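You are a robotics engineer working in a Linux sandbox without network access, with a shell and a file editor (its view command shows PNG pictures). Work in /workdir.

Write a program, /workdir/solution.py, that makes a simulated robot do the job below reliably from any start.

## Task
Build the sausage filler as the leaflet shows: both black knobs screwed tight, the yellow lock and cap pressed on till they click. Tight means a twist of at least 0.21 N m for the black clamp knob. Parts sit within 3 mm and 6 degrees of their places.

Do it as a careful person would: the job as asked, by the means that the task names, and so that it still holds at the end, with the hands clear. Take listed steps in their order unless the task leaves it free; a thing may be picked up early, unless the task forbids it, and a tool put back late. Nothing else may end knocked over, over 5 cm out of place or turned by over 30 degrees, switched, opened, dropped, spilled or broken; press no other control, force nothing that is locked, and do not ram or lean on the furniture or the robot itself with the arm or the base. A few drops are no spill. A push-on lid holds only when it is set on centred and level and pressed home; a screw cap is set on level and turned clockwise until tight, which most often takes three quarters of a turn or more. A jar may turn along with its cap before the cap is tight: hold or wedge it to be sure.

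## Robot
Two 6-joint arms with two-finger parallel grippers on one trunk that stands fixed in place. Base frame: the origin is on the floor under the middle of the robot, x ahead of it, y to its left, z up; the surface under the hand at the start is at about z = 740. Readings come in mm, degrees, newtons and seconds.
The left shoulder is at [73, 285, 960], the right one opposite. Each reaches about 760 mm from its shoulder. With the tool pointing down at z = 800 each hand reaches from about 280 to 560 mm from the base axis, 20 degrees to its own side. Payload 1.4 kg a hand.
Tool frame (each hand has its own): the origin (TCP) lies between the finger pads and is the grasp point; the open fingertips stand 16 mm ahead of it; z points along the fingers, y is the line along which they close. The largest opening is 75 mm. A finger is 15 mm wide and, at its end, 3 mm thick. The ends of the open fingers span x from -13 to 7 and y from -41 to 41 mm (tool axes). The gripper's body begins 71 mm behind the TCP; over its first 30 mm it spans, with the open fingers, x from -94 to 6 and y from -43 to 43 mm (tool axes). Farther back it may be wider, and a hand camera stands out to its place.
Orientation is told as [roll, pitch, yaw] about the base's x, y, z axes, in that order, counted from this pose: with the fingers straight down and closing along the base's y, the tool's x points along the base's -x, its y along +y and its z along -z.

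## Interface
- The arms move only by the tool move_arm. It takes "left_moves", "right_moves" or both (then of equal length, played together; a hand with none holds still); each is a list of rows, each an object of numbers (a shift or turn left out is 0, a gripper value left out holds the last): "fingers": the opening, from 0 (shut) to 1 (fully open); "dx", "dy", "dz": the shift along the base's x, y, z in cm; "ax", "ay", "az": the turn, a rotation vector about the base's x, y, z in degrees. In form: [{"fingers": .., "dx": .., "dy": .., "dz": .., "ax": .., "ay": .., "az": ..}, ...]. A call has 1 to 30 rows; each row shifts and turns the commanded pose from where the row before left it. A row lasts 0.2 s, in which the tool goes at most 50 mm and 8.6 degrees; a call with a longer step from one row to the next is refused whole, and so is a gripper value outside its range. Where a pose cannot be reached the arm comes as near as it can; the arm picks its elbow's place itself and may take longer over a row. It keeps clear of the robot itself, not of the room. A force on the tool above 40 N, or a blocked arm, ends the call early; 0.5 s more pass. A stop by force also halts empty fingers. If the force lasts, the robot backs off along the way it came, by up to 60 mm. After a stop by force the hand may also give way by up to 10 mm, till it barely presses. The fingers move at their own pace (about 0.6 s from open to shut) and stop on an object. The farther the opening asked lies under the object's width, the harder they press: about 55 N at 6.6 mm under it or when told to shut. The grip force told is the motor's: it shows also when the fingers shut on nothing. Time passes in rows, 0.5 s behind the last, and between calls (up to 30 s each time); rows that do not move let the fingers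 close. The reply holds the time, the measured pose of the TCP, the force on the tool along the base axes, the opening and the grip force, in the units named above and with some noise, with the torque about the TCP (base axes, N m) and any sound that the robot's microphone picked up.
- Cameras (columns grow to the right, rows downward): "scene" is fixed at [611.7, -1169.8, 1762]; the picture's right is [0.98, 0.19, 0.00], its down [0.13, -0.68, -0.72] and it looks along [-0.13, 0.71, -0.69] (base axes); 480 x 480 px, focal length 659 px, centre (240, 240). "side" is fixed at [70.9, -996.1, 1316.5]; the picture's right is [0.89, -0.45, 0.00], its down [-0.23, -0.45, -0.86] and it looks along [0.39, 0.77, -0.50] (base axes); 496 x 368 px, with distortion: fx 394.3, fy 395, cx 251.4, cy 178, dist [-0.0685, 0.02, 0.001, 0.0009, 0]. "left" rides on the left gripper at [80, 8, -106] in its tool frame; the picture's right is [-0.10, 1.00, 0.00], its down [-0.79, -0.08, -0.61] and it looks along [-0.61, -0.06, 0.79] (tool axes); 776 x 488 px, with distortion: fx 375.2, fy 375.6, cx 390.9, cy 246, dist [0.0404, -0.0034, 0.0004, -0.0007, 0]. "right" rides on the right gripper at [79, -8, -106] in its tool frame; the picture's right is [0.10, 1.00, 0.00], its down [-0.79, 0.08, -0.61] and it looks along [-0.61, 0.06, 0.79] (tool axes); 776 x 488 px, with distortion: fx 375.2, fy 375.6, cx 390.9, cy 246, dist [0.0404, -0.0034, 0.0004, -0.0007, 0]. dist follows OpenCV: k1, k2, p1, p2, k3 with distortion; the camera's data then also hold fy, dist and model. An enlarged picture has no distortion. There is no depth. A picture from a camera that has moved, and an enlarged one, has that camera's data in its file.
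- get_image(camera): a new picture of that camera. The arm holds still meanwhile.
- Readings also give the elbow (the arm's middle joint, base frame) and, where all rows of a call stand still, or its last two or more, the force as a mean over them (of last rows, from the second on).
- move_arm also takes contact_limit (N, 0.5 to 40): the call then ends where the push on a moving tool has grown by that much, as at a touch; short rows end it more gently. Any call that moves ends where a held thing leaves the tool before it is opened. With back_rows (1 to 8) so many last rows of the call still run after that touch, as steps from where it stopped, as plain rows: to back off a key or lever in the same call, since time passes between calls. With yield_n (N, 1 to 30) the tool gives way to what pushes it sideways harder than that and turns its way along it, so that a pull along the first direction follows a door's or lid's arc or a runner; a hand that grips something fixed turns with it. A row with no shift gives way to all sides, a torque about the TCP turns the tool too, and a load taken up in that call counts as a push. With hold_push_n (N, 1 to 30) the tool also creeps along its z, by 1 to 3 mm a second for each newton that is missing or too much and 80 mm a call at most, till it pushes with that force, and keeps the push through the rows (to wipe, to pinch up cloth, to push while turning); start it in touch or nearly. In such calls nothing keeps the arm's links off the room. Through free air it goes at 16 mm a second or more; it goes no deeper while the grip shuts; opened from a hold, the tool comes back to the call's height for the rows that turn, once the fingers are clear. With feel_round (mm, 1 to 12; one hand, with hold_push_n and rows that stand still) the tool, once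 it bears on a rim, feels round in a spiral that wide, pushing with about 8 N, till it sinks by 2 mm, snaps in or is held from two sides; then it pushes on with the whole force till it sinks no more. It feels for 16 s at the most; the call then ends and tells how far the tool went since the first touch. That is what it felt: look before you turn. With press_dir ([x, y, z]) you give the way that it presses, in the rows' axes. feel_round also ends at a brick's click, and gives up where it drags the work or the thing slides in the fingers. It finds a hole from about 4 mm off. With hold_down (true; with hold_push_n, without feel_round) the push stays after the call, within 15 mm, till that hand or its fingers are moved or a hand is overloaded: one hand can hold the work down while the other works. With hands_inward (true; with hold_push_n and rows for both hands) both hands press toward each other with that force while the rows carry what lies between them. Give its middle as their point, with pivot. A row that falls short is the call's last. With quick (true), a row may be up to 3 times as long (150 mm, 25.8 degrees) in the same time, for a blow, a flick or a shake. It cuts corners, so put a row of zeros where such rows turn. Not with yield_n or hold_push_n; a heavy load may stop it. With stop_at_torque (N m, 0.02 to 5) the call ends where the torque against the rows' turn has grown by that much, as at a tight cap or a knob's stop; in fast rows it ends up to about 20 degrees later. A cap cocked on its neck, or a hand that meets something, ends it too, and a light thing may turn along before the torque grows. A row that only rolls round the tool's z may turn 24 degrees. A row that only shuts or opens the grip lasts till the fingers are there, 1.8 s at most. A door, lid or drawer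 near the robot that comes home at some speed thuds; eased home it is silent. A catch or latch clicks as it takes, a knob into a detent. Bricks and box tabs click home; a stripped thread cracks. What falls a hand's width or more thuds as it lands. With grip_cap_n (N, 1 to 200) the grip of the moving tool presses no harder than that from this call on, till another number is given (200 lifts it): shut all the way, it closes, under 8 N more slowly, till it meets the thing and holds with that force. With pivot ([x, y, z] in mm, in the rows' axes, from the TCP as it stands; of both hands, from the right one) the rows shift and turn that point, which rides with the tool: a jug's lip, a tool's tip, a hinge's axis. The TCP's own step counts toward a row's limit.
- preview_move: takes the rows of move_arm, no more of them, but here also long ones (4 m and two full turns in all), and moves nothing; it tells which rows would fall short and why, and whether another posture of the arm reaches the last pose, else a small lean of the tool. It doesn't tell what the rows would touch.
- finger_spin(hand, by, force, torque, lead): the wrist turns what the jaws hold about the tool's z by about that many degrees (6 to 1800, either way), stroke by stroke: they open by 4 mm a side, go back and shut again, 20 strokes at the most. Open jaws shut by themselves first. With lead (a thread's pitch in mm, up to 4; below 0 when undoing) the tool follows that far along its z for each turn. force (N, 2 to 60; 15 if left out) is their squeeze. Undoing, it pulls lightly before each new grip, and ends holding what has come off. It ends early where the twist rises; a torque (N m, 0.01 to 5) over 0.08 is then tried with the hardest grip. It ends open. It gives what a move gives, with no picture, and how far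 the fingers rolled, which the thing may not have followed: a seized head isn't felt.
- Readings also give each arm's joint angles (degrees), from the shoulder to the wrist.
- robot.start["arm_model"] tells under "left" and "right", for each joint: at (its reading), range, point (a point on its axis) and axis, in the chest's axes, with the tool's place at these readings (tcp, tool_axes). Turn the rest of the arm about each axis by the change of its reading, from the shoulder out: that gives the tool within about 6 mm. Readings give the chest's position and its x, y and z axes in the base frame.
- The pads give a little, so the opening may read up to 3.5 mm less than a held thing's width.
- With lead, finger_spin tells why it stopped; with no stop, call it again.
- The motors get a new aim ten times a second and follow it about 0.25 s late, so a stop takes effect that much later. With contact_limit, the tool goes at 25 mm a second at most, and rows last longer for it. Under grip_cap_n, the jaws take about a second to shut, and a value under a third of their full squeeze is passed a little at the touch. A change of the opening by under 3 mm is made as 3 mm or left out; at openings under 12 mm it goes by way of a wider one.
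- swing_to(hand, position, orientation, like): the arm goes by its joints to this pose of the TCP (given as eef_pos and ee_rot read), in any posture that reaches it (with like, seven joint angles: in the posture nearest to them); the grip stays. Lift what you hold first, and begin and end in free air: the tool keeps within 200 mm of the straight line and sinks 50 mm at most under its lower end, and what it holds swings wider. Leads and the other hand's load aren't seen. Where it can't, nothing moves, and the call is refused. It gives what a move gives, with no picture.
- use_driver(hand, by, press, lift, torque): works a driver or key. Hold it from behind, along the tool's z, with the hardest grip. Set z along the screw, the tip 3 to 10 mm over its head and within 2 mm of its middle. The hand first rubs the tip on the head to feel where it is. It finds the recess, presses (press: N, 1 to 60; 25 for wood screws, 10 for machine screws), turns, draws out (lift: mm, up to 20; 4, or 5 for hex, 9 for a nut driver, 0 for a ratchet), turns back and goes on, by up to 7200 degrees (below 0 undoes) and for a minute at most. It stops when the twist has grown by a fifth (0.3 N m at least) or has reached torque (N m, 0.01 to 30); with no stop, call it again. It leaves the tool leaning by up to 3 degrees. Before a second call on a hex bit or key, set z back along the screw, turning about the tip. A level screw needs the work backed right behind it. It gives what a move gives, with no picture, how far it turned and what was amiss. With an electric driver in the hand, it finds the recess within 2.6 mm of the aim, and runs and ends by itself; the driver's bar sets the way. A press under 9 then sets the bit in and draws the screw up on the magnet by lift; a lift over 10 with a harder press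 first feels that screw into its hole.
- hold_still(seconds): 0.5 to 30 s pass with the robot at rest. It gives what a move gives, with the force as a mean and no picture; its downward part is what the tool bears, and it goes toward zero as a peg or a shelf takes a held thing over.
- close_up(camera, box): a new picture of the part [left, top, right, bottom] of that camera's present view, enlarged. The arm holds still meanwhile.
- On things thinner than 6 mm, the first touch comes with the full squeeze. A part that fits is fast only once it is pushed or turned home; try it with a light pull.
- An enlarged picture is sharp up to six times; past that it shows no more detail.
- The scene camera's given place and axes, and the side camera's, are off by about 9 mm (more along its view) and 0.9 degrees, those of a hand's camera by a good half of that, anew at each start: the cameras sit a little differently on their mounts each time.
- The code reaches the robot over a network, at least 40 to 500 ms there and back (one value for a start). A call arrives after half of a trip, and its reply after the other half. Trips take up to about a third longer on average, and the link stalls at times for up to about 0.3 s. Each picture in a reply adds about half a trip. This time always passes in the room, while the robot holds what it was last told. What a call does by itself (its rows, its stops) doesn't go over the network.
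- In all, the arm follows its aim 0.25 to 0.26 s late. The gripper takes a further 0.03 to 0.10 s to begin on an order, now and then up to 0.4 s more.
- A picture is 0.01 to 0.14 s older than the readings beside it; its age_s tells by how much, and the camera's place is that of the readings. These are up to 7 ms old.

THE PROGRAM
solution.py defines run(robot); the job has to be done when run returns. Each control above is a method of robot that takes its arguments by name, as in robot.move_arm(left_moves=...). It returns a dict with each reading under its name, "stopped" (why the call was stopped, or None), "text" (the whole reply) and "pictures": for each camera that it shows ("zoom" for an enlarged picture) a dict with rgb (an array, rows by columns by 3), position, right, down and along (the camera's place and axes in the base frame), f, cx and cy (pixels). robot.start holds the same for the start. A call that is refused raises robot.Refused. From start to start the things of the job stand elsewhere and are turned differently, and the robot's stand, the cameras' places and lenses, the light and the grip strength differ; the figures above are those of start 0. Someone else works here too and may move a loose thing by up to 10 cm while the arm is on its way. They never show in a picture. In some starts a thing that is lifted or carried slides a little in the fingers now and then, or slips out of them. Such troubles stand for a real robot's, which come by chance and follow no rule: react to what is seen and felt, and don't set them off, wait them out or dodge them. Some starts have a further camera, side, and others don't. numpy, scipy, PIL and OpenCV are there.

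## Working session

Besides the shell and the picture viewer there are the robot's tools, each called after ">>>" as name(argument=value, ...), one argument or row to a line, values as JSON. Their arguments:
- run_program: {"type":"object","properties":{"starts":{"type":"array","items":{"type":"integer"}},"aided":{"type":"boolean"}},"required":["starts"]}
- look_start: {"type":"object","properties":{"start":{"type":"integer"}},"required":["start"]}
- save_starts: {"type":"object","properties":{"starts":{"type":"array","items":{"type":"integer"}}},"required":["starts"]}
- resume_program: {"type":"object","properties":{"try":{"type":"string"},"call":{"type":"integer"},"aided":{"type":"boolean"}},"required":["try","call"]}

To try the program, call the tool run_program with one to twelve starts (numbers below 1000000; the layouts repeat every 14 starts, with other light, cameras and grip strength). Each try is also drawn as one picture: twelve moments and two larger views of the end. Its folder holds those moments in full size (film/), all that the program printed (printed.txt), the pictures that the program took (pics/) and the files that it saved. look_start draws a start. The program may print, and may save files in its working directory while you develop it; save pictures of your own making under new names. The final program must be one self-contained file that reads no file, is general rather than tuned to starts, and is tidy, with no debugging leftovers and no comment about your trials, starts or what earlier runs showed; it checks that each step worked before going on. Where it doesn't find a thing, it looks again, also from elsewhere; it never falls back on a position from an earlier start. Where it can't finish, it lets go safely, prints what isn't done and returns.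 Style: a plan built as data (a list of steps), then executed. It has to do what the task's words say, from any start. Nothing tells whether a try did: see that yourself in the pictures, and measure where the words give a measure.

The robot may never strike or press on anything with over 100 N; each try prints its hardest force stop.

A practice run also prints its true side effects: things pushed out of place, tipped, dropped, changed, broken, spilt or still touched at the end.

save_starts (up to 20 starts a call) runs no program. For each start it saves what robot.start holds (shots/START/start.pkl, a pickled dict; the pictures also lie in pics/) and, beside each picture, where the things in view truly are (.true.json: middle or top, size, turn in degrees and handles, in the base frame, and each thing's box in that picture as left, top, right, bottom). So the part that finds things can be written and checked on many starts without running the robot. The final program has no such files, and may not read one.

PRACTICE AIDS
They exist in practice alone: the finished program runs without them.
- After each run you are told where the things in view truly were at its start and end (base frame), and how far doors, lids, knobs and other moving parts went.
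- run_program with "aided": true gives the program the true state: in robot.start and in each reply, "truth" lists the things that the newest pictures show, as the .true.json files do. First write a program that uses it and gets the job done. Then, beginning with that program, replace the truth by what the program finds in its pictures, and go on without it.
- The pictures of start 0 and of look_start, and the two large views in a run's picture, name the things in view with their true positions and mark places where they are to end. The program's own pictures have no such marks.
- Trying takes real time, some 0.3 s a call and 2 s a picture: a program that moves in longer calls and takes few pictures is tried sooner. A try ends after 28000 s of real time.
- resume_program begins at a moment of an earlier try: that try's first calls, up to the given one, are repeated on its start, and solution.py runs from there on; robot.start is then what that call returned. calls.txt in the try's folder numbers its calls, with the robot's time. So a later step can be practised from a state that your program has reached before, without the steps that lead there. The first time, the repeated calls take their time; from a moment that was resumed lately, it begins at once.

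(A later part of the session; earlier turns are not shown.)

```bash
cd /workdir && sed -n 1,330p src/m_skills.py
```

```text
# ---------------------------------------------------------------- looking closely

def refit(views, body, others, reach, guesses=(), level=False):
    """Corrects a body's pose, or one of some further guesses at it, that may be off by the reach.

    Gives the support of its edges, and their number.
    """
    view, tries = views[-1], []
    for guess in (body.at, *guesses):
        start = Body(body.shape, guess)
        ray = start.middle - view.eye
        for step in [np.zeros(3), *slide(view, start, others, reach)[:3]]:
            trial = Body(body.shape, shift(*step - level * ray * step[2] / ray[2]) @ guess, body.slack)
            support, count = fit(views, [trial], others, (3, 1.5, 0.7, 0.5))[0]
            tries.append((support * count / (count + 12) - 0.006 * norm((trial.at - body.at)[:3, 3]), support, count, trial.at))
    _, support, count, body.at = max(tries, key=lambda item: item[0])
    return support, count


def borne_out(support, count):
    """Whether so much support of so many edges is more than chance would give."""
    return support > 0.33 + 12 / (count + 18)


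def nearest_turn(kind, at, wanted):
    """Of the poses that look like this one, the one that is turned most like the wanted one."""
    if kind.symmetry is ROUND:
        return at @ turn("z", bearing((inverse(at) @ wanted)[:, 0]))
    return min(at @ kind.symmetry, key=lambda other: norm(between(other, wanted)[3:]))


def box(body, margin):
    return carry(body.at, around(body.shape.middle, (body.shape.high - body.shape.low) / 2 + margin))


# ---------------------------------------------------------------- the work

ATTEMPTS = 6


class Builder:
    """Does the steps of the plan."""

    def __init__(self, robot):
        self.rig, self.scene, self.watcher, self.move = Rig(robot), None, None, None
        self.arms = self.rig.arms

    def do(self, step):
        """Does a step; after a setback it backs out, looks round and tries again. Tells whether it is done."""
        for attempt in range(ATTEMPTS):
            try:
                if attempt:
                    self.back_out()
                    self.look_round()
                getattr(self, step.action)(step)
                return True
            except (Setback, self.rig.robot.Refused, ValueError, cv2.error) as setback:
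                print(f"Setback: {setback}.")
        return False

    def back_out(self):
        """Lifts both hands clear, puts back what they hold and brings them to rest."""
        for arm in self.arms:
            move = self.move if arm.held else None
            if move and abs(arm.opening - move.grip.width + 1.5) > 4:
                arm.held = None
            self.rig.follow({arm: np.array([arm.joints] * 2)}, free=False)
            if not arm.held and arm.opening > 4:
                self.rig.fingers(arm, freed(move.grip) if move else arm.opening + 8, grip_cap_n=200)
            self.rise(arm, 130 if arm.held else np.clip(TABLE + 290 - arm.tool[2, 3], 0, 60))
        if any(arm.held for arm in self.arms):
            self.move.grip.cost += 1
            self.lay_down(replace(self.move, goal=self.move.source))
        self.rest()

    def rest(self, step=None):
        """Brings both hands up and away from the work."""
        arm = self.rig.other(self.watcher or self.arms[0])
        if self.scene:
            self.travel(arm, rest_posture(arm))

    def give_up(self, step):
        self.back_out()

    # ---- getting about

    def drive(self, arm, goal):
        """Brings an arm to these joint angles round all that is in its way. Tells whether there is such a way."""
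        for margin, pace in ((16, 26 if arm.held else 34), (4, 14)):
            way = route(arm, goal, [*self.scene.obstacles(arm.held), Limb(self.rig.other(arm))], margin)
            if way and not self.rig.follow({arm: joined(*way)}, pace):
                raise Setback(f"the {arm.name} hand was stopped on its way")
            if way:
                return True
        return False

    def travel(self, arm, goal):
        """Brings an arm to these joint angles, the other one out of its way first."""
        other, self.watcher = self.rig.other(arm), None
        for mover, target in ((other, rest_posture(other)), (arm, goal)):
            if np.abs(mover.joints - target).max() > (5 if mover is other else 0.5) and not self.drive(mover, target):
                raise Setback(f"there is no free way for the {mover.name} hand")

    def spread(self, arm, gap):
        """Sets the gap of the empty fingers, after drawing back if they lack the room."""
        if abs(gap - arm.opening) > 3:
            if min(clearance(arm, arm.joints, opening, self.scene.obstacles())[0]
                   for opening in np.linspace(arm.opening, gap, 8)) < 8:
                self.travel(arm, rest_posture(arm))
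            self.rig.fingers(arm, gap)

    def glide(self, arm, tool, pace=10.0, **options):
        """Moves the tool along a straight line. Tells whether the move ran to its end."""
        path = straight(arm, arm.tool, tool)
        if headroom(path).min() < -1.5:
            raise Setback(f"the {arm.name} hand cannot reach there")
        return self.rig.follow({arm: path}, pace, **options)

    def rise(self, arm, height, pace=10.0):
        """Lifts the tool straight up, as far as the arm allows."""
        path = arm.solve(np.array([shift(z=z) @ arm.tool for z in spaced(0, height, 5)]))
        path = path[np.minimum.accumulate(headroom(path)) > min(headroom(path[0]) - 0.5, 1)]
        return len(path) < 2 or self.rig.follow({arm: path}, pace, free=False)

    def settle(self, arm, tool, point, tolerance, tries=6):
        """Corrects the joints' stick and slip till a point of the tool stands over its goal."""
        for _ in range(tries):
            miss, twist = carry(tool, point) - carry(arm.tool, point), between(arm.tool, tool)[3:]
            coarse = norm(miss) > 2.5 or abs(miss[2]) > 1.8 or norm(twist[:2]) > 1.3
            if not coarse and norm(miss[:2]) < tolerance and abs(twist[2]) < 0.9:
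                return
            goal = arm.solve(tool)
            if not coarse and abs(twist[2]) < 0.9:
                rates, goal = arm.rates(arm.joints, point)[3:5], arm.joints
                goal[3:5] += np.linalg.solve(rates[:, :2] @ rates[:, :2].T + 0.3 * np.eye(2), rates[:, :2] @ miss[:2])
            if not self.rig.follow({arm: np.array([arm.joints, goal])}, 5) or norm(arm.force) > 25:
                raise Setback(f"the {arm.name} hand meets something")

    # ---- seeing

    def survey(self, step):
        """Learns the arms' errors and finds all things."""
        for arm in self.arms:
            if arm.opening < WIDEST - 3:
                self.rig.fingers(arm, WIDEST)
        measure_cameras(self.rig)
        shots = sweep(self.rig)
        scene = Scene(calibrate_on_base(self.rig, spot_base(shots)[:2, 3]))
        scene.take_in(shots)
        self.scene = scene

    def look_round(self):
        """Finds the base and the loose parts anew."""
        scene = self.scene
        if scene:
            for arm in self.arms:
                self.spread(arm, 0)
            top = max(body.skin[:, 2].max() for body in (scene.base, *scene.parts))
            shots = sweep(self.rig, CHANCE.uniform(-10, 10), top + 47)
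            scene.move_base(spot_base(shots, scene.work().shape))
            scene.take_in(shots)

    def overlook(self, arm):
        """Finds the base anew from above, near where it is taken to be."""
        middle = carry(self.scene.base.at, (0, 0, 50))
        choices = vantages(arm, middle, (280, 450), (-15, 35))
        choices = choices[arm.tools(choices)[:, 2, 3] > 1000]
        for goal in choices[np.argsort(strain(arm, choices))[:30:10]]:
            self.travel(arm, goal)
            view = self.rig.look(arm)
            support, camera = sight_base(view, middle[:2])
            if support > 0.7:
                return self.scene.move_base(levelled(view.camera.at @ inverse(camera)))
        raise Setback("the base is not where it was")

    def sight(self, arm, part, views, reach):
        """Adds a close view of a lying part and corrects its pose. Tells whether it is there."""
        views.append(self.rig.look(arm, box(part, reach)))
        guesses = [part.at @ turn("z", spin) for spin in (22, 45, 67) if part.kind is PISTON and len(views) == 1]
        seen = Body(part.shape, part.at, (4, 4, 2, 0.06, 0.06, 8))
        found = borne_out(*refit(views, seen, self.scene.bodies(part), reach, guesses, True))
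        if found:
            part.at = nearest_turn(part.kind, seen.at, part.at)
        return found

    def sight_held(self, arm, reach, view=None):
        """Corrects the held part's pose in the fingers. Tells whether it was made out."""
        view, back = copy.copy(view or self.rig.look(arm, box(arm.held, reach))), inverse(arm.tool)
        view.camera = Body(None, arm.mount)
        others = [Body(body.shape, back @ body.at) for body in (*arm.hand(), *self.scene.bodies(arm.held))]
        seen = Body(arm.held.shape, arm.grip, (1.5, 0.5, 1.5, 1, 3, 1))
        guesses = [shift(z=10) @ turn("y", swing) @ shift(z=-10) @ arm.grip for swing in (-5, 5)]
        found = borne_out(*refit([view], seen, others, reach, guesses))
        if found:
            arm.hold(arm.held, arm.tool @ seen.at)
        return found

    def sight_work(self, arm, reach=10):
        """Corrects the pose of the base and all that is built on it. Tells whether it was made out."""
        work = self.scene.work()
        support, count = refit([self.rig.look(arm)], work, [*arm.hand(), *self.scene.loose], reach)
        if support > 0.55 and count > 100:
            self.scene.move_base(work.at)
        return support > 0.55 and count > 100

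    def watch(self, arm, spot, sink):
        """Brings the other hand's camera to where it sees this hand's work, if there is such a place."""
        watcher = self.rig.other(arm)
        self.spread(watcher, 0)
        for post in watch_posts(watcher, arm, self.scene, carry(self.scene.base.at, spot), sink)[:4]:
            if self.drive(watcher, post):
                self.watcher = watcher
                return

    def compare(self, arm, part, spot, host=None):
        """Looks at the work and at a part by it, most closely round a spot, and corrects both poses.

        A host is a built-in part whose seat is corrected too. Tells whether all was made out.
        """
        scene, rig = self.scene, self.rig
        close = around(carry(scene.base.at, spot), np.array([1, 1, 0.5]) * min(part.shape.reach + 8, 50))
        views = [rig.look(arm), rig.look(arm, close)]
        if part is arm.held:
            self.sight_held(arm, 4, views[part.shape.reach < 50])
        work, seen = scene.work(part), Body(part.shape, part.at, (1, 1, 1, 1, 1, 1) if part is arm.held else (3, 3, 3, 3, 3, 4))
        others = [*arm.hand(), *(body for body in scene.loose if body is not part)]
        moved = copy.copy(work)
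        support, count = refit(views[:1], moved, [seen, *others], 10)
        work.at = moved.at if support > 0.62 and count > 100 else work.at
        camera, step = Body(None, np.eye(4)), np.zeros(3)
        if self.watcher:
            far = [rig.look(self.watcher, np.vstack([box(scene.base, 0), box(part, 0)])), rig.look(self.watcher, close)]
            moved = Body(work.shape, work.at, (5, 5, 5, 0.4, 0.4, 0.7))
            refit(far[:1], moved, [seen, *others], 16)
            camera = far[0].camera = far[1].camera = Body(None, work.at @ inverse(moved.at) @ far[0].camera.at)
            moved = Body(part.shape, seen.at, (2, 2, 2, 1, 1, 1))
            refit(far, moved, [work, *others], 9)
            views, step, camera.slack = views + far, moved.middle - seen.middle, (5, 5, 5, 0.4, 0.4, 0.4)
        starts, tries = (work.at, camera.at, seen.at), []
        for share in (0, 1) if norm(step) > 1 else (0,):
            work.at, camera.at = (shift(*(share - 1) * step) @ at for at in starts[:2])
            seen.at = shift(*share * step) @ starts[2]
            supports = fit(views, [work, seen], others, (3, 1.5, 0.8, 0.5))
            tries.append((supports[0][0] + supports[1][0], supports, work.at, seen.at, camera.at))
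        _, supports, work.at, seen.at, camera.at = max(tries, key=lambda item: item[0])
        if not all(borne_out(*support) for support in supports):
            return False
        if host:
            work.shape, moved = scene.work(host).shape, Body(host.shape, work.at @ host.seat, (0.5, 0.5, 0.3, 0.3, 0.3, 2))
            if borne_out(*fit(views, [work, seen, moved], others, (2, 1, 0.5))[2]):
                host.seat = inverse(work.at) @ moved.at
        scene.move_base(work.at)
        if part is arm.held:
            arm.hold(part, seen.at)
        else:
            part.at = nearest_turn(part.kind, seen.at, part.at)
        return True

    # ---- taking and setting down

    def take(self, part, move):
        """Picks a part up. Tells whether it lay as the move expects; if not, the move has to be planned anew."""
        arm, grip, views = move.arm, move.grip, []
        self.move, part.at, part.stance = move, move.source, move.source
        self.spread(arm, grip.opening)
        self.travel(arm, arm.solve(shift(z=HOVER) @ part.at @ grip.tool))
        if not self.sight(arm, part, views, 16):
            raise Setback(f"the {part.kind.name} is not where it was")
        change = between(move.source, part.at)
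        if norm(change[:3]) > 12 or norm(change[3:]) > 7:
            part.lay(part.at)
            return False
        self.glide(arm, shift(z=16) @ part.at @ grip.tool)
        self.sight(arm, part, views, 5)
        self.settle(arm, shift(z=16) @ part.at @ grip.tool, np.zeros(3), 2.0, 2)
        self.glide(arm, part.at @ grip.tool, 6)
        self.settle(arm, part.at @ grip.tool, np.zeros(3), 2.2, 3)
        self.rig.fingers(arm, 0 if grip.opening > grip.width else grip.width + 12)
        if abs(arm.opening - grip.width + 1.5) > 4:
            raise Setback(f"the fingers missed the {part.kind.name}")
        slip = between(inverse(arm.tool) @ part.at, inverse(grip.tool)) * (0, 1, 0, 1, 0, 1)
        arm.hold(part, arm.tool @ nudged(inverse(arm.tool) @ part.at, slip))
        self.rise(arm, HOVER)
        if not self.sight_held(arm, 6) or abs(arm.opening - grip.width + 1.5) > 4:
            raise Setback(f"the {part.kind.name} is not in the fingers")
        return True

    def let_go(self, arm, grip, height):
        arm.held = None
        self.glide(arm, arm.tool, free=False)
        self.rig.fingers(arm, freed(grip))
        self.rise(arm, height)

    def lay_down(self, move):
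        arm = move.arm
        goal = move.goal @ move.grip.tool
        self.travel(arm, arm.solve(shift(z=HOVER) @ goal))
        part, self.move = arm.held, move
        wanted, lowest = (carry(at, part.shape.skin)[:, 2].min() for at in (move.goal, goal @ arm.grip))
        self.glide(arm, shift(z=wanted - 2 - lowest) @ goal, 6, free=False)
        self.let_go(arm, move.grip, HOVER)
        part.at = part.stance = move.goal
        if not self.sight(arm, part, [], 16):
            raise Setback(f"the {part.kind.name} is not where it was laid")
        part.lay(part.at)

    def park(self, part, taken, seat=None, rise=0.0, depth=2):
        """Lays a part on a free spot outside the cells that are taken, other parts out of its way first."""
        scene = self.scene
        for _ in range(4):
            others = [other for other in scene.loose if other is not part]
            move = plan_parking(self.arms, scene, part, taken, scene.obstacles(), seat, rise)
            if move and self.take(part, move):
                return self.lay_down(move)
            if not move:
                move = depth and plan_parking(self.arms, scene, part, taken, scene.obstacles(*others), seat, rise)
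                if not move:
                    break
                blockers, needed = in_the_way(move, HOVER, others)
                for blocker in blockers:
                    self.park(blocker, taken | needed, depth=depth - 1)
        raise Setback(f"the {part.kind.name} cannot be moved")

    def fetch(self, step):
        """Takes a part for a step in such a way that it can be built in. Gives the move."""
        scene, rise = self.scene, step.entries[0] + 14

        def easiest(*ignored):
```

```bash
cd /workdir && sed -n 331,520p src/m_skills.py; cat src/n_plan.py
```

```text
            moves = [(plan_move(self.arms, part, seat, rise, [part, *scene.obstacles(part, *ignored)],
                                scene.obstacles(part, *ignored)), part) for part in scene.loose if part.kind is step.kind]
            if not moves:
                raise Setback(f"the {step.kind.name} is not to be seen")
            return min(moves, key=lambda item: item[0].cost if item[0] else np.inf)

        for _ in range(6):
            seat, taken = scene.base.at @ shift(z=step.release) @ step.seat, scene.bench()
            move, part = easiest()
            if move and self.take(part, move):
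                return move
            if not move:
                move, part = easiest(*scene.loose)
                blockers, needed = in_the_way(move, rise, [other for other in scene.loose if other is not part]) if move else ([], 0)
                for blocker in blockers:
                    self.park(blocker, taken | needed)
                if not blockers:
                    self.park(part, taken, seat, rise)
        raise Setback(f"the {step.kind.name} cannot be taken")

    # ---- drawing the base near

    def place_base(self, step):
        """Draws the base by its rods to where the hands can do all steps well."""
        scene, needs = self.scene, bench_needs(PLAN)
        for _ in range(4):
            hitches = ((draw, plan_hitch(self.arms, draw, scene.obstacles(scene.base, *draw.in_the_way)))
                       for draw in plan_draws(self.arms, scene, needs))
            draw, hitch = next((pair for pair in hitches if pair[1]), (None, None))
            if draw is None:
                break
            for part in draw.in_the_way:
                self.park(part, draw.swept)
            hitch = plan_hitch(self.arms, draw, scene.obstacles(scene.base))
            if hitch:
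                self.pull(*hitch, draw)

    def pull(self, arm, tools, draw):
        """Holds a rod loosely and leads it across the table."""
        self.spread(arm, 34)
        self.travel(arm, arm.solve(tools[0]))
        self.glide(arm, tools[1], 8)
        self.rig.fingers(arm, 0, grip_cap_n=15)
        if abs(arm.opening - 2 * ROD_RADIUS + 1) > 3.5:
            raise Setback("the fingers missed the rod")
        way = (tools[-2] - tools[1])[:3, 3]
        self.rig.follow({arm: joined(*arm.solve(tools[1:-1]))}, 6, free=False, force=8 * way / norm(way))
        self.glide(arm, arm.tool, free=False)
        self.rig.fingers(arm, 34, grip_cap_n=200)
        self.scene.move_base(shift(*(arm.tool - tools[-2])[:2, 3]) @ draw.poses[-1])
        self.glide(arm, arm.tool @ inverse(tools[-2]) @ tools[-1], 8)
        self.rise(arm, 120, 20)
        self.overlook(arm)

    # ---- fitting

    def tool_for(self, arm, seat, height):
        return self.scene.base.at @ shift(z=height) @ seat @ inverse(arm.grip)

    def offset(self, part, seat):
        """Where a part is from its seat, in the base's axes."""
        return between(seat, inverse(self.scene.base.at) @ part.at)

    def engage(self, arm, seat, entry, depth, host):
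        """Sets the held part into an opening that begins at the entry's height; tries anew where it lands on the rim.

        Gives the seat, moved to where the host has the opening.
        """
        part, spot = arm.held, seat[:3, 3] + entry * UP
        for _ in range(10):
            if not self.compare(arm, part, spot, host) and not self.compare(arm, part, spot):
                raise Setback(f"the {part.kind.name} cannot be made out over the base")
            change = host.seat @ inverse(host.place) if host else np.eye(4)
            aim = nudged(seat, (*(carry(change, spot) - spot)[:2], 0, 0, 0, bearing(change[:, 0]) * (part.kind is WHEEL)))
            self.settle(arm, self.tool_for(arm, aim, entry + 2.5), arm.grip[:3, 3], 0.7)
            goal = self.tool_for(arm, aim, depth)
            for attempt in (lambda: self.glide(arm, goal, 2, free=False), lambda: self.rub(arm, goal)):
                attempt()
                offset = self.offset(part, aim)
                if offset[2] < max(entry - 3.5, depth + 1.5) and norm(offset[:2]) < 3:
                    return aim
            self.glide(arm, self.tool_for(arm, aim, entry + 4), 3, free=False)
        raise Setback(f"the {part.kind.name} does not go in")

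    def rub(self, arm, goal):
        """Pushes lightly towards the goal while circling round it."""
        angles, radii = np.linspace(0, 720, 17), 1.8 * np.sin(np.linspace(0, np.pi, 17)) ** 0.5
        path = arm.solve(np.array([shift(*carry(turn("z", a), (r, 0, 0))) @ goal for a, r in zip(angles, radii)]))
        self.rig.send({arm: arm.aims(path, -2 * UP)}, 3)

    def lower(self, arm, seat, height):
        """Slides the engaged part down to that height."""
        for push in (0, 3, 6, 9):
            aside = self.scene.base.at[:3, :2] @ self.offset(arm.held, seat)[:2]
            self.glide(arm, shift(*aside / 2) @ self.tool_for(arm, seat, height), 5, free=False, force=-push * UP)
            if self.offset(arm.held, seat)[2] < height + 2:
                return

    def insert(self, arm, step, seat):
        """Lowers the held part onto its seat."""
        spot = seat[:3, 3] + step.entries[0] * UP
        self.travel(arm, arm.solve(self.tool_for(arm, seat, step.entries[0] + 14)))
        self.sight_held(arm, 8)
        self.watch(arm, spot, step.entries[0] + 14)
        self.compare(arm, arm.held, spot)
        self.glide(arm, self.tool_for(arm, seat, step.entries[0] + 5), 4)
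        for entry, after, host in zip(step.entries, (*step.entries[1:], None), (*step.hosts, None, None)):
            floor = after + 3 if after else step.stop
            host = next((part for part in self.scene.built if part.kind is host), None)
            self.lower(arm, self.engage(arm, seat, entry, max(entry - 7, floor), host), floor)

    def fit_part(self, step):
        move, self.rig.clicked = self.fetch(step), False
        arm, seat = move.arm, shift(z=-step.release) @ inverse(self.scene.base.at) @ move.goal
        self.insert(arm, step, seat)
        part = arm.held
        self.let_go(arm, move.grip, 30)
        part.at = self.scene.base.at @ seat
        self.compare(arm, part, seat[:3, 3] + part.shape.high[2] * UP)
        part.place, part.seat = seat, inverse(self.scene.base.at) @ part.at

    # ---- pressing and screwing

    def come_over(self, arm, tool, gap, height):
        """Brings the empty hand to that height over a pose at the work. Gives that pose as the hand then sees it."""
        on_base = inverse(self.scene.base.at) @ tool
        self.spread(arm, gap)
        self.travel(arm, arm.solve(shift(z=height) @ tool))
        if not self.sight_work(arm):
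            raise Setback("the base is not where it was")
        return self.scene.base.at @ on_base

    def press(self, step):
        """Presses a part home with the shut fingertips, harder and harder till it clicks."""
        part = self.scene.part_on(step.seat)
        arm, tool = plan_press(self.arms, part, self.scene.obstacles(part))
        tool = self.come_over(arm, tool, 0, 15)
        self.settle(arm, shift(z=5) @ tool, np.array([0, 0, 16.0]), 1.0)
        self.glide(arm, shift(z=-1) @ tool, 2, free=False)
        home = shift(z=-self.offset(part, part.place)[2]) @ tool
        for force in (8, 15, 22, 29, 36, 44):
            if self.rig.clicked or not self.glide(arm, home, 2, rest=4, free=False, force=-force * UP):
                break
        self.glide(arm, arm.tool, rest=5, free=False)
        self.rise(arm, 25)
        if not self.rig.clicked:
            raise Setback(f"the {part.kind.name} has not clicked")
        part.seat = part.place

    def tighten(self, step):
        """Screws a knob down stroke by stroke till the twist shows that it is tight."""
        scene, rig, knob = self.scene, self.rig, self.scene.part_on(step.seat)
        arm, tools = plan_strokes(self.arms, scene.base.at @ knob.place, scene.obstacles(knob))
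        middle = len(tools) // 2
        tools = self.come_over(arm, tools[middle], 46, 26) @ inverse(tools[middle]) @ tools
        self.glide(arm, tools[middle], 6)

        def swing_to(last):
            first = np.argmin([norm(between(arm.tool, tool)) for tool in tools])
            passed = np.linspace(first, last, abs(last - first) + 1).astype(int)
            rig.follow({arm: np.vstack([arm.joints, arm.solve(tools[passed])])}, 35)

        for _ in range(9 * 72 // len(tools)):
            swing_to(0)
            self.settle(arm, tools[0], np.array([0, 0, 10.0]), 1.5, 3)
            rig.fingers(arm, 0)
            if abs(arm.opening - 28.5) > 4:
                raise Setback("the fingers missed the knob")
            stopped = not rig.follow({arm: arm.solve(tools)}, 30, free=False, force=-1.5 * UP, stop_at_torque=0.2)
            tight = stopped and self.wring(arm, scene.base.at @ knob.place)
            self.glide(arm, arm.tool, free=False)
            rig.fingers(arm, 44)
            if tight:
                swing_to(middle)
                self.rise(arm, 26)
                knob.seat = knob.place
                return
        raise Setback("the knob does not get tight")

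    def wring(self, arm, axis):
        """Turns on a little about an upright axis. Tells whether the twist rose to that of a tight knob."""
        start, twists = inverse(axis) @ arm.tool, []
        for angle in np.arange(2, 15, 2):
            self.rig.send({arm: arm.aims(arm.solve([axis @ turn("z", -angle) @ start]))}, 3)
            twists.append(arm.torque[2])
            if min(twists[-2:]) > 0.42:
                break
        return np.sort(twists)[-2:].mean() > 0.33


# ---------------------------------------------------------------- the plan

@dataclass
class Step:
    """A step of the leaflet: the part, its seat on the base, and the heights over it at which it has to find its way in."""
    action: str
    kind: Kind = None
    seat: np.ndarray = None
    entries: tuple = ()
    hosts: tuple = ()
    stop: float = 0.0

    def __str__(self):
        return self.action.replace("_", " ") + (f" ({self.kind.name})" if self.kind else "")

    @property
    def release(self):
        return max(self.stop, 2.5)


PLAN = [
    Step("survey"),
    Step("place_base"),
    Step("fit_part", NOZZLE, NOZZLE_SEAT, (43,)),
    Step("fit_part", LOCK, LOCK_SEAT, (7,), stop=2.0),
    Step("press", LOCK, LOCK_SEAT),
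    Step("fit_part", RING, shift(z=CUP_FLOOR), (12,), stop=5.5),
    Step("fit_part", BARREL, shift(z=CUP_FLOOR + 4), (8,)),
    Step("fit_part", PISTON, shift(z=CUP_FLOOR + 4), (110,), (BARREL,)),
    Step("fit_part", BRIDGE, shift(z=169.2), (69, 43, 34), (PISTON, PISTON)),
    Step("fit_part", WASHER, shift(ROD_X, 0, 179), (24,)),
    Step("fit_part", WASHER, shift(-ROD_X, 0, 179), (24,)),
    Step("fit_part", KNOB, KNOB_SEATS[0], (20,), stop=8.0),
    Step("tighten", KNOB, KNOB_SEATS[0]),
    Step("fit_part", KNOB, KNOB_SEATS[1], (20,), stop=8.0),
    Step("tighten", KNOB, KNOB_SEATS[1]),
    Step("fit_part", WHEEL, shift(z=212), (26, 16), (PISTON, PISTON)),
    Step("fit_part", CAP, CAP_SEAT, (12,), (PISTON,), 3.0),
    Step("press", CAP, CAP_SEAT),
    Step("rest"),
]


def run(robot):
    builder = Builder(robot)
    for k, step in enumerate(PLAN):
        if not builder.do(step):
            builder.do(Step("give_up"))
            print("Not done:", ", ".join(map(str, PLAN[k:])))
            return
    print("The sausage filler is built.")
```

```bash
cd /workdir && cat build.sh dev/harness.py dev/traces.py dev/x1.py dev/x4.py dev/mock.py dev/diag.py dev/top.py dev/lg.sh
```

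```text
#!/bin/bash
# build.sh            -> final program;  build.sh dev/xN.py [try call] -> harness with that experiment
cd /workdir
if [ -z "$1" ]; then cat src/*.py > solution.py; else
  cat src/*.py dev/harness.py $1 > solution.py
  if [ -n "$2" ]; then echo "RESUME = ('$2', $3)" >> solution.py; else echo "RESUME = None" >> solution.py; fi
fi
python3 -m py_compile solution.py && wc -l solution.py


# ================================================================ dev harness
import os, pickle, time, sys, traceback
exec(open('/workdir/dev/pick.py').read())
np.set_printoptions(precision=1, suppress=True, linewidth=200)
LOG = open('log.txt', 'w'); DEPTH = [0]; SPY = [None]
NAMES = {'nozzle': 'filling nozzle', 'yellow lock': 'yellow nozzle lock', 'blue ring': 'blue sealing ring', 'barrel': 'filler barrel',
         'piston': 'piston', 'red bridge': 'red bridge', 'washer': 'nylon washer', 'black knob': 'black clamp knob',
         'hand wheel': 'hand wheel', 'yellow cap': 'yellow spindle cap'}


def log(*a):
    s = SPY[0]
    print('%4d %6.1f %s%s' % (s.n, s.clock, ' ' * DEPTH[0], ' '.join('%.2f' % x if isinstance(x, float) else str(x) for x in a)), file=LOG, flush=True)


class Spy:
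    def __init__(self, robot, n):
        self._r, self.start, self.n, self.clock, self.truth, self.replies = robot, robot.start, n, robot.start.get('clock', 0.0), None, open('replies.txt', 'w')

    def watch(self):
        seen = vars(self).setdefault('seen', {})
        for t in self.truth or []:
            old = seen.get(t['name'])
            if old is not None and norm(np.subtract(old, t['centre'])[:2]) > 15 and t['name'] not in ('nylon washer', 'black clamp knob') and max(old[2], t['centre'][2]) - min(old[2], t['centre'][2]) < 3 and abs(old[2] - seen.get('z' + t['name'])) < 3:
                log('MOVED', t['name'], old, t['centre'])
            seen[t['name']] = t['centre']; seen.setdefault('z' + t['name'], t['centre'][2])

    def __getattr__(self, name):
        f = getattr(self._r, name)

        def g(**kw):
            r = f(**kw); self.n += 1; self.clock = r.get('clock', self.clock); self.truth = r.get('truth', self.truth); self.watch()
            if 'left_force' in r:
                opts = {k: v for k, v in kw.items() if 'moves' not in k}
                print(self.n, name, opts, r['text'].split('truth')[0][:1500], file=self.replies, flush=True)
                extra = [l for l in r['text'].split('\n') if l and not l.startswith(('left_', 'right_', 'clock', 'chest', 'truth')) and 'joints allow' not in l and not l.startswith('stops so far')]
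                if r['stopped'] or name != 'move_arm' or set(opts) or extra:
                    log('!', name, opts, ' / '.join(extra)[:400])
            return r
        return g


def true_of(name, near=None):
    c = [t for t in (SPY[0].truth or []) if t['name'] == name]
    return c and min(c, key=lambda t: 0 if near is None else norm(np.array(t['centre']) - near))


def true_base():
    t = true_of('sausage filler base')
    return t and shift(*t['centre'][:2], TABLE) @ turn('z', t['yaw']) @ shift(0, 5)


def tell(self, part):
    """estimate against truth, absolute and relative to the base"""
    t, b = true_of(NAMES[part.kind.name], part.middle), true_base()
    if not t: return 'no truth'
    s = 'err %s' % (part.middle - t['centre'])
    if b is not None and len(b):
        s += ' on base est %s true %s' % (carry(inverse(self.scene.base.at), part.middle), carry(inverse(b), t['centre']))
    return s + ' tilt %.1f/%s yaw %.1f/%.1f' % (lean(part.at), t.get('tilt'), bearing(part.at[:, 0]), t['yaw'])


def rel(self, part):
    t, b = true_of(NAMES[part.kind.name], part.middle), true_base()
    if not t or not len(b): return 'no truth'
    e = carry(inverse(self.scene.base.at), part.middle); u = carry(inverse(b), t['centre'])
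    return 'true %s relerr %s base %s tilt %.1f/%s yaw %.1f/%.0f' % (u, e - u, between(b, self.scene.base.at)[[0, 1, 2, 5]], lean(part.at), t.get('tilt'), bearing((inverse(self.scene.base.at) @ part.at)[:, 0]), wrap(t['yaw'] - bearing(b[:, 0])))


def snap(tag, view, bodies, others=()):
    cv2.imwrite('ov/%04d_%s.jpg' % (SPY[0].n, tag), drawn_on(view, bodies, others))


def drawn_on(view, bodies, others):
    im = np.clip((np.exp(view.tone) - 25) * 1.2, 0, 255).astype(np.uint8)
    for b in bodies:
        t = Trace(view, b, (*bodies, *others))
        for u, v in t.project()[1] if len(t.contours) else ():
            cv2.circle(im, (int(u * 16), int(v * 16)), 16, (0, 255, 0), -1, cv2.LINE_AA, 4)
    os.makedirs('ov', exist_ok=True)
    return im[::-1, ::-1, ::-1]


def brief(x):
    if isinstance(x, Arm): return x.name
    if isinstance(x, Part): return x.kind.name
    if isinstance(x, Step): return '%s %s' % (x.action, x.kind and x.kind.name)
    if isinstance(x, Move): return 'Move(%s tilt %.0f->%.0f cost %.1f%s)' % (x.arm.name, 180 - lean(x.source @ x.grip.tool), 180 - lean(x.goal @ x.grip.tool), x.cost, ' rough' * x.grip.rough)
    if isinstance(x, np.ndarray): return str(x[:3, 3]) if x.shape == (4, 4) else str(x) if x.size < 8 else '.'
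    if isinstance(x, (list, dict, Grip)): return '.'
    return '%.2f' % x if isinstance(x, float) else str(x)[:60]


def trace(name, after=None, quiet=False):
    if not hasattr(Builder, name): return
    f = getattr(Builder, name)

    def g(self, *a, **k):
        head = ' '.join([name, *map(brief, a), *('%s=%s' % (n, brief(v)) for n, v in k.items())])
        if not quiet: log(head)
        DEPTH[0] += 1
        try: r = f(self, *a, **k)
        finally: DEPTH[0] -= 1
        try: more = after(self, *a) if after else ''
        except Exception as e: more = 'TRACE ' + repr(e)
        if quiet or after: log(head if quiet else '=' + name, '->', brief(r), more)
        return r
    setattr(Builder, name, g)


_fit = fit
LAST = {}


def fit(views, bodies, others=(), reaches=(3, 1.5, 0.7)):
    r = _fit(views, bodies, others, reaches); LAST['fit'] = (views, bodies, others, r); return r


_refit = refit


def refit(views, body, others, *a, **k):
    r = _refit(views, body, others, *a, **k); LAST['fit'] = (views, [body], others, [r]); return r


def shown(tag):
    views, bodies, others, r = LAST['fit']; snap(tag, views[-1], bodies, others); return 'sup %.2f/%d' % r[0]


def state(arm): return 'q %s F %s' % (arm.joints.round(), arm.force.round())
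def moved(self, arm, tool, *_): return 'miss %s F %s' % (between(arm.tool, tool), arm.force.round())


def base_err(self):
    b = true_base()
    return 'base err %s' % between(b, self.scene.base.at) if b is not None and len(b) else ''


_learn = Arm.learn
LAG = open('lag.txt', 'w')


def learn(self):
    print(SPY[0].n, self.side, 0 if self.held is None else self.held.kind.weight, *np.r_[self.reading, self.aim - self.reading, self.push, self.driven, (self.lag_terms(self.joints, self.driven) * self.lag).sum(-1), self.moved].round(3), file=LAG, flush=True)
    _learn(self)


Arm.learn = learn
_aims = Arm.aims


def aims(self, path, force=(0, 0, 0)):
    self.moved = path[-1] - self.joints
    return _aims(self, path, force)


Arm.aims = aims
exec(open('/workdir/dev/traces.py').read())


def checkpoint(b, k):
    dump(dict(arms=b.arms, rest={n: v for n, v in vars(b).items() if n not in ('rig', 'arms', 'views')}, k=k), 'state_%d.pkl' % SPY[0].n)
    log('#### checkpoint before step', k, 'cpu %.0f' % time.process_time())


def run(robot):
    first = 0
    spy = SPY[0] = Spy(robot, RESUME[1] if RESUME else 0)
    if RESUME:
        D = undump('/workdir/runs/%s/state_%d.pkl' % RESUME); b = Builder.__new__(Builder); b.rig = Rig.__new__(Rig)
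        b.rig.robot, b.rig.clicked = spy, False; b.arms = b.rig.arms = D['arms']; b.watcher = None; vars(b).update(D['rest']); first = D['k']
        for a in b.arms:
            if not hasattr(a, 'lag'): a.lag, a.doubt = np.c_[PLAY, np.tile((0.055, -0.02, 0), (6, 1))], np.tile(np.diag([0.15, 0.025, 0.025, 0.15]) ** 2, (6, 1, 1))
    else:
        b = Builder(spy)
    try:
        experiment(b, first)
    except Exception as e:
        log('CRASH', traceback.format_exc()); print('CRASH', repr(e)[:200]); checkpoint(b, LAST.get('k', first))
    print('calls', spy.n, 'clock %.0f cpu %.0f' % (spy.clock, time.process_time()))


def steps(b, first, last=99):
    for k in range(first, min(len(PLAN), last)):
        LAST['k'] = k
        b.do(PLAN[k]); checkpoint(b, k + 1)
for n in ('do','survey','fetch','park','lay_down','insert','fit_part','press','tighten','drag','recover','look_again','clear_way'): trace(n)
trace('drive', lambda s, arm, *a: state(arm), True)
trace('glide', moved, True)
trace('settle', moved, True)
trace('take', lambda s, part, move: 'opening %.1f' % move.arm.opening)
trace('sight', lambda s, arm, part, *a: shown('sight') + ' ' + tell(s, part), True)
trace('sight_held', lambda s, arm, *a: shown('held') + ' open %.1f ' % arm.opening + tell(s, arm.held).split(' on base')[0] + ' tilt %.1f' % lean(arm.held.at), True)
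def shown4(tag):
    views, bodies, others, r = LAST['fit']
    ims = [cv2.resize(drawn_on(v, bodies, others), (776, 488)) for v in views]; ims += [ims[0] * 0] * (4 - len(ims))
    cv2.imwrite('ov/%04d_%s.jpg' % (SPY[0].n, tag), np.vstack([np.hstack(ims[:2]), np.hstack(ims[2:])]))
    return 'sup ' + ' '.join('%.2f/%d' % x for x in r)
trace('compare', lambda s, arm, part, *a: shown4('cmp') + ' ' + rel(s, part), True)
trace('let_go', None, True)
trace('rub', moved, True)
trace('engage', lambda s, arm, seat, *a: 'offset %s' % s.offset(arm.held, seat))
trace('lower', lambda s, arm, seat, *a: 'offset %s' % s.offset(arm.held, seat))
trace('sight_work', lambda s, arm, *a: shown('work') + ' ' + base_err(s), True)
trace('wring', lambda s, arm, *a: 'Tz %.2f' % arm.torque[2], True)
def experiment(b, first):
    for p in b.scene.parts:
        if not hasattr(p, 'stance'):
            p.place = p.seat; p.stance = lying(p.kind, p.kind.perch)[0]
            if p.seat is None: p.lay(p.at)
    for k in range(first, 9):
        LAST['k'] = k
        b.do(PLAN[k])
        checkpoint(b, k + 1)
def experiment(b, first):
    try: steps(b, first)
    finally:
        cap = b.scene.part_on(CAP_SEAT); v = b.rig.look(b.arms[1], box(cap, 20)); log(true_of('yellow spindle cap'))
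# kinematic mock: python3 dev/mock.py [-v] layout[:seed] ...   (seed>0 scatters some parts)
exec(open('dev/off.py').read()); exec(open('dev/pick.py').read()); exec(open('dev/top.py').read())
import traceback
ATTEMPTS=2; V='-v' in sys.argv
class R: 
    class Refused(Exception): pass
class MockRig(Rig):
    def __init__(s,arms): s.arms,s.robot,s.clicked,s.rows,s.width=arms,R,False,0,0
    def put(s,arm,q):
        arm.sensed=arm.reading=q-arm.offsets; arm.aim=arm.sensed.copy(); arm.force=np.zeros(3); arm.torque=np.array([0,0,.5])
        if arm.held: arm.held.at=arm.tool@arm.grip
    def follow(s,paths,pace=35.,rest=3,free=True,force=(0,0,0),**o):
        for arm,p in paths.items():
            assert np.isfinite(p).all(),'nan path'
            s.rows+=len(paced([arm.side],[p],pace)[0])+rest+3; s.put(arm,p[-1])
        if norm(force)>14: s.clicked=True
        if 'stop_at_torque' in o: s.strokes=getattr(s,'strokes',0)+1; return s.strokes%3>0
        return True
    def send(s,aims,rest=0,**o): return True
    def fingers(s,arm,gap,**o):
        s.rows+=6; arm.opening=gap if s.width is None else s.width; s.width=None; return True
    def look(s,*a): return None
class Mock(Builder):
    def __init__(s,arms,scene): s.rig=MockRig(arms); s.arms,s.scene,s.watcher,s.move,s.out=arms,scene,None,None,[]; s.rig.width=None
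    def survey(s,step): pass
    def look_round(s): pass
    def sight(s,*a): return True
    def sight_held(s,*a): return True
    def sight_work(s,*a): return True
    def compare(s,*a,**k): return True
    def found_on_seat(s,*a): return False
    def overlook(s,arm):
        s.scene.move_base(s.scene.base.at@nudged(np.eye(4),NOISE.normal(0,(5,5,0,0,0,4)))); s.note('@(%.0f,%.0f|%.0f)'%(*s.scene.base.at[:2,3],bearing(s.scene.base.at[:,0])))
        s.rig.put(arm,rest_posture(arm))
    def note(s,t):
        s.out.append(t)
        if V: print('   ',t,'cpu %.1f'%time.process_time(),flush=True)
    def take(s,part,move):
        f=s.rig.fingers; g=move.grip
        def fingers(arm,gap,**o):
            if gap==0 or (g.opening<g.width and gap==g.width+12): s.rig.width=g.width-1.5
            return f(arm,gap,**o)
        s.spread(move.arm,g.opening); s.rig.fingers=fingers
        try: return Builder.take(s,part,move)
        finally: del s.rig.fingers
    def lay_down(s,move): s.note('park %s(%s %.1f)'%(move.arm.held.kind.name.split()[-1],move.arm.name[0],move.cost)); Builder.lay_down(s,move)
    def insert(s,arm,step,seat):
        m=s.move; s.note('%s %s%.0f>%.0f c%.1f'%(step.kind.name.split()[-1],arm.name[0],180-lean(m.source@m.grip.tool),180-lean(m.goal@m.grip.tool),m.cost)); Builder.insert(s,arm,step,seat)
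        if not s.watcher: s.note('NOWATCH')
    def pull(s,arm,tools,draw):
        s.note('pull %s %.0f'%(arm.name[0],norm((tools[-2]-tools[1])[:3,3]))); s.spread(arm,34); s.rig.width=7; Builder.pull(s,arm,tools,draw)
    def come_over(s,arm,*a):
        r=Builder.come_over(s,arm,*a); return r
    def tighten(s,step):
        f=s.rig.fingers; knob=s.scene.part_on(step.seat)
        arm,tools=plan_strokes(s.arms,s.scene.base.at@knob.place,s.scene.obstacles(knob)); s.note('turn %s%d'%(arm.name[0],5*len(tools))); s.spread(arm,46)
        for a in s.arms:
            if a is not arm: s.spread(a,0)
        def fingers(arm,gap,**o):
            if gap==0: s.rig.width=28.5
            return f(arm,gap,**o)
        s.rig.fingers=fingers
        try: Builder.tighten(s,step)
        finally: del s.rig.fingers
_print=print
def print(*a,**k):
    if a and str(a[0]).startswith('Setback'):
        B.note('!!'+str(a[0])[8:].upper())
        if V: traceback.print_exc(limit=-3)
    else: _print(*a,**k)
def scatter_parts(S,rng):
    # a new layout in the same room: the base and the loose parts anywhere on the table within reach
    def fits(b,others,lim):
        r=min(norm(b.middle[:2]-(60,300*s)) for s in (1,-1))
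        return r<lim and b.middle[0]>200 and on_map(S.room,b.skin).min()>12 and all(not (footprint(b,14)&footprint(o,0)).any() for o in others)
    done=[p for p in S.parts if p.kind.perch]
    for b in [S.base]+[p for p in S.parts if not p.kind.perch]:
        at=b.at.copy()
        for k in range(3000):
            d=shift(*(at[:2,3]+rng.normal(0,60+k/10,2)))@turn('z',rng.uniform(0,360)); b.at=d@shift(*-at[:2,3])@at
            if fits(b,done,640 if b is S.base else 690) and (b is not S.base or b.middle[0]>370): break
        done.append(b)
for arg in [a for a in sys.argv[1:] if a[0]!='-']:
    st,seed=map(int,(arg+':0').split(':')[:2]); CHANCE=np.random.default_rng(seed); NOISE=np.random.default_rng(seed+1)
    arms,S=undump(f'dev/scene{st}.pkl'); t0=time.process_time(); costs=[(g,g.cost) for k in KINDS for g in k.grips]
    for p in S.parts:
        p.place=p.seat=None; p.stance=lying(p.kind,p.kind.perch)[0]; p.shape=p.kind.shape; p.lay(p.at)
    if S.lacks(WASHER): S.parts.append(Part(WASHER,shift(520,-330,TABLE)))
    if seed: scatter_parts(S,NOISE)
    B=Mock(arms,S); ims=[topview(S,scale=.5,title=arg)]
    for a in arms: a.held=None; a.opening=0; a.lag=USUAL_LAG.copy(); B.rig.put(a,rest_posture(a))
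    ok=True
    for k,step in enumerate(PLAN):
        if not B.do(step): ok=False; break
        if step.action=='place_base': ims.append(topview(S,scale=.5))
    if not ok: dump((arms,S,k),f'/tmp/fail_{st}_{seed}.pkl')
    ims.append(topview(S,scale=.5)); sheet(ims,1,f'/tmp/mock_{st}_{seed}.png')
    out=[t for i,t in enumerate(B.out) if i==0 or t!=B.out[i-1]]
    if '-q' in sys.argv: out=[t for t in out if t.startswith(('!!','NOW','@'))]+['%d parks'%sum(t.startswith('park') for t in out)]
    print(arg,'OK' if ok else 'FAIL %s'%step,'cpu %.0f sim %.0f:'%(time.process_time()-t0,B.rig.rows*.2),', '.join(out),flush=True)
    for g,c in costs: g.cost=c
exec(open('dev/off.py').read()); exec(open('dev/pick.py').read()); exec(open('dev/top.py').read())
ims=[]
for arg in sys.argv[1:]:
    st,seed=map(int,(arg+':0').split(':')[:2]); arms,S,k=undump(f'/tmp/fail_{st}_{seed}.pkl'); step=PLAN[k]; ims.append(topview(S,scale=.33,title=arg))
    if step.kind is None: continue
    for p in S.loose:
        if p.kind is step.kind:
            print(arg,p.kind.name,p.middle.round(),'yaw %.0f'%bearing(p.at[:,0]),'r',[round(norm((p.middle-a.shoulder)[:2])) for a in arms])
            print('  take',why_take(arms,S,p)[:7]); print('  seat',why_seat(arms,S,p,S.base.at@shift(z=step.release)@step.seat,step.entries[0]+14)[:7])
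sheet(ims,3)
def topview(S,arms=None,extra=(),scale=0.55,title=''):
    im=np.full((CELLS[1],CELLS[0],3),235,np.uint8); im[S.room<0]=(190,190,190); im[S.boards.away<0]=(200,170,110)
    im=cv2.resize(im,None,fx=CELL*scale,fy=CELL*scale,interpolation=cv2.INTER_NEAREST)
    px=lambda p:np.rint((np.asarray(p)[...,:2]-CORNER+2)*scale).astype(np.int32)
    C=dict(white=(255,255,255),yellow=(240,210,0),blue=(0,60,230),red=(200,0,0),black=(20,20,20))
    for b in (*S.rests.values(),S.base,*S.parts):
        col=C[b.kind.hue] if hasattr(b,'kind') else (170,40,40) if b is S.base else (200,170,110)
        h=cv2.convexHull(px(b.skin)); cv2.fillConvexPoly(im,h,col); cv2.polylines(im,[h],True,(0,0,0))
        if getattr(b,'kind',0) in (PISTON,): cv2.circle(im,tuple(px(b.middle).tolist()),3,(0,0,0),-1)
    cv2.line(im,*[tuple(px(carry(S.base.at,p)).tolist()) for p in ((0,0,0),(0,-150,0))],(0,0,0),2)
    for pts,col in extra: cv2.polylines(im,[px(pts)],False,col,1)
    for s in (1,-1):
        for r in (430,640): cv2.circle(im,tuple(px((60,300*s)).tolist()),int(r*scale),(0,160,0))
    im=np.ascontiguousarray(im.transpose(1,0,2)[::-1,::-1][int(130*scale):])
    cv2.putText(im,title,(4,14),0,.5,(0,0,0)); return im
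#!/bin/bash
# lg.sh run from to [width]
awk -v a=$2 -v b=$3 '$1>=a && $1<=b' /workdir/runs/$1/log.txt | grep -vE '^ *[0-9]+ +[0-9.]+ +(line_up|engage|lower|insert|fetch|fit_part) ' | sed -E 's/ -> None//; s/ +/ /g; s/\[ /[/g; s/ \]/]/g; s/ on base//; s/ free=False//; s/\.0?([] ])/\1/g' | cut -c1-${4:-200}
```

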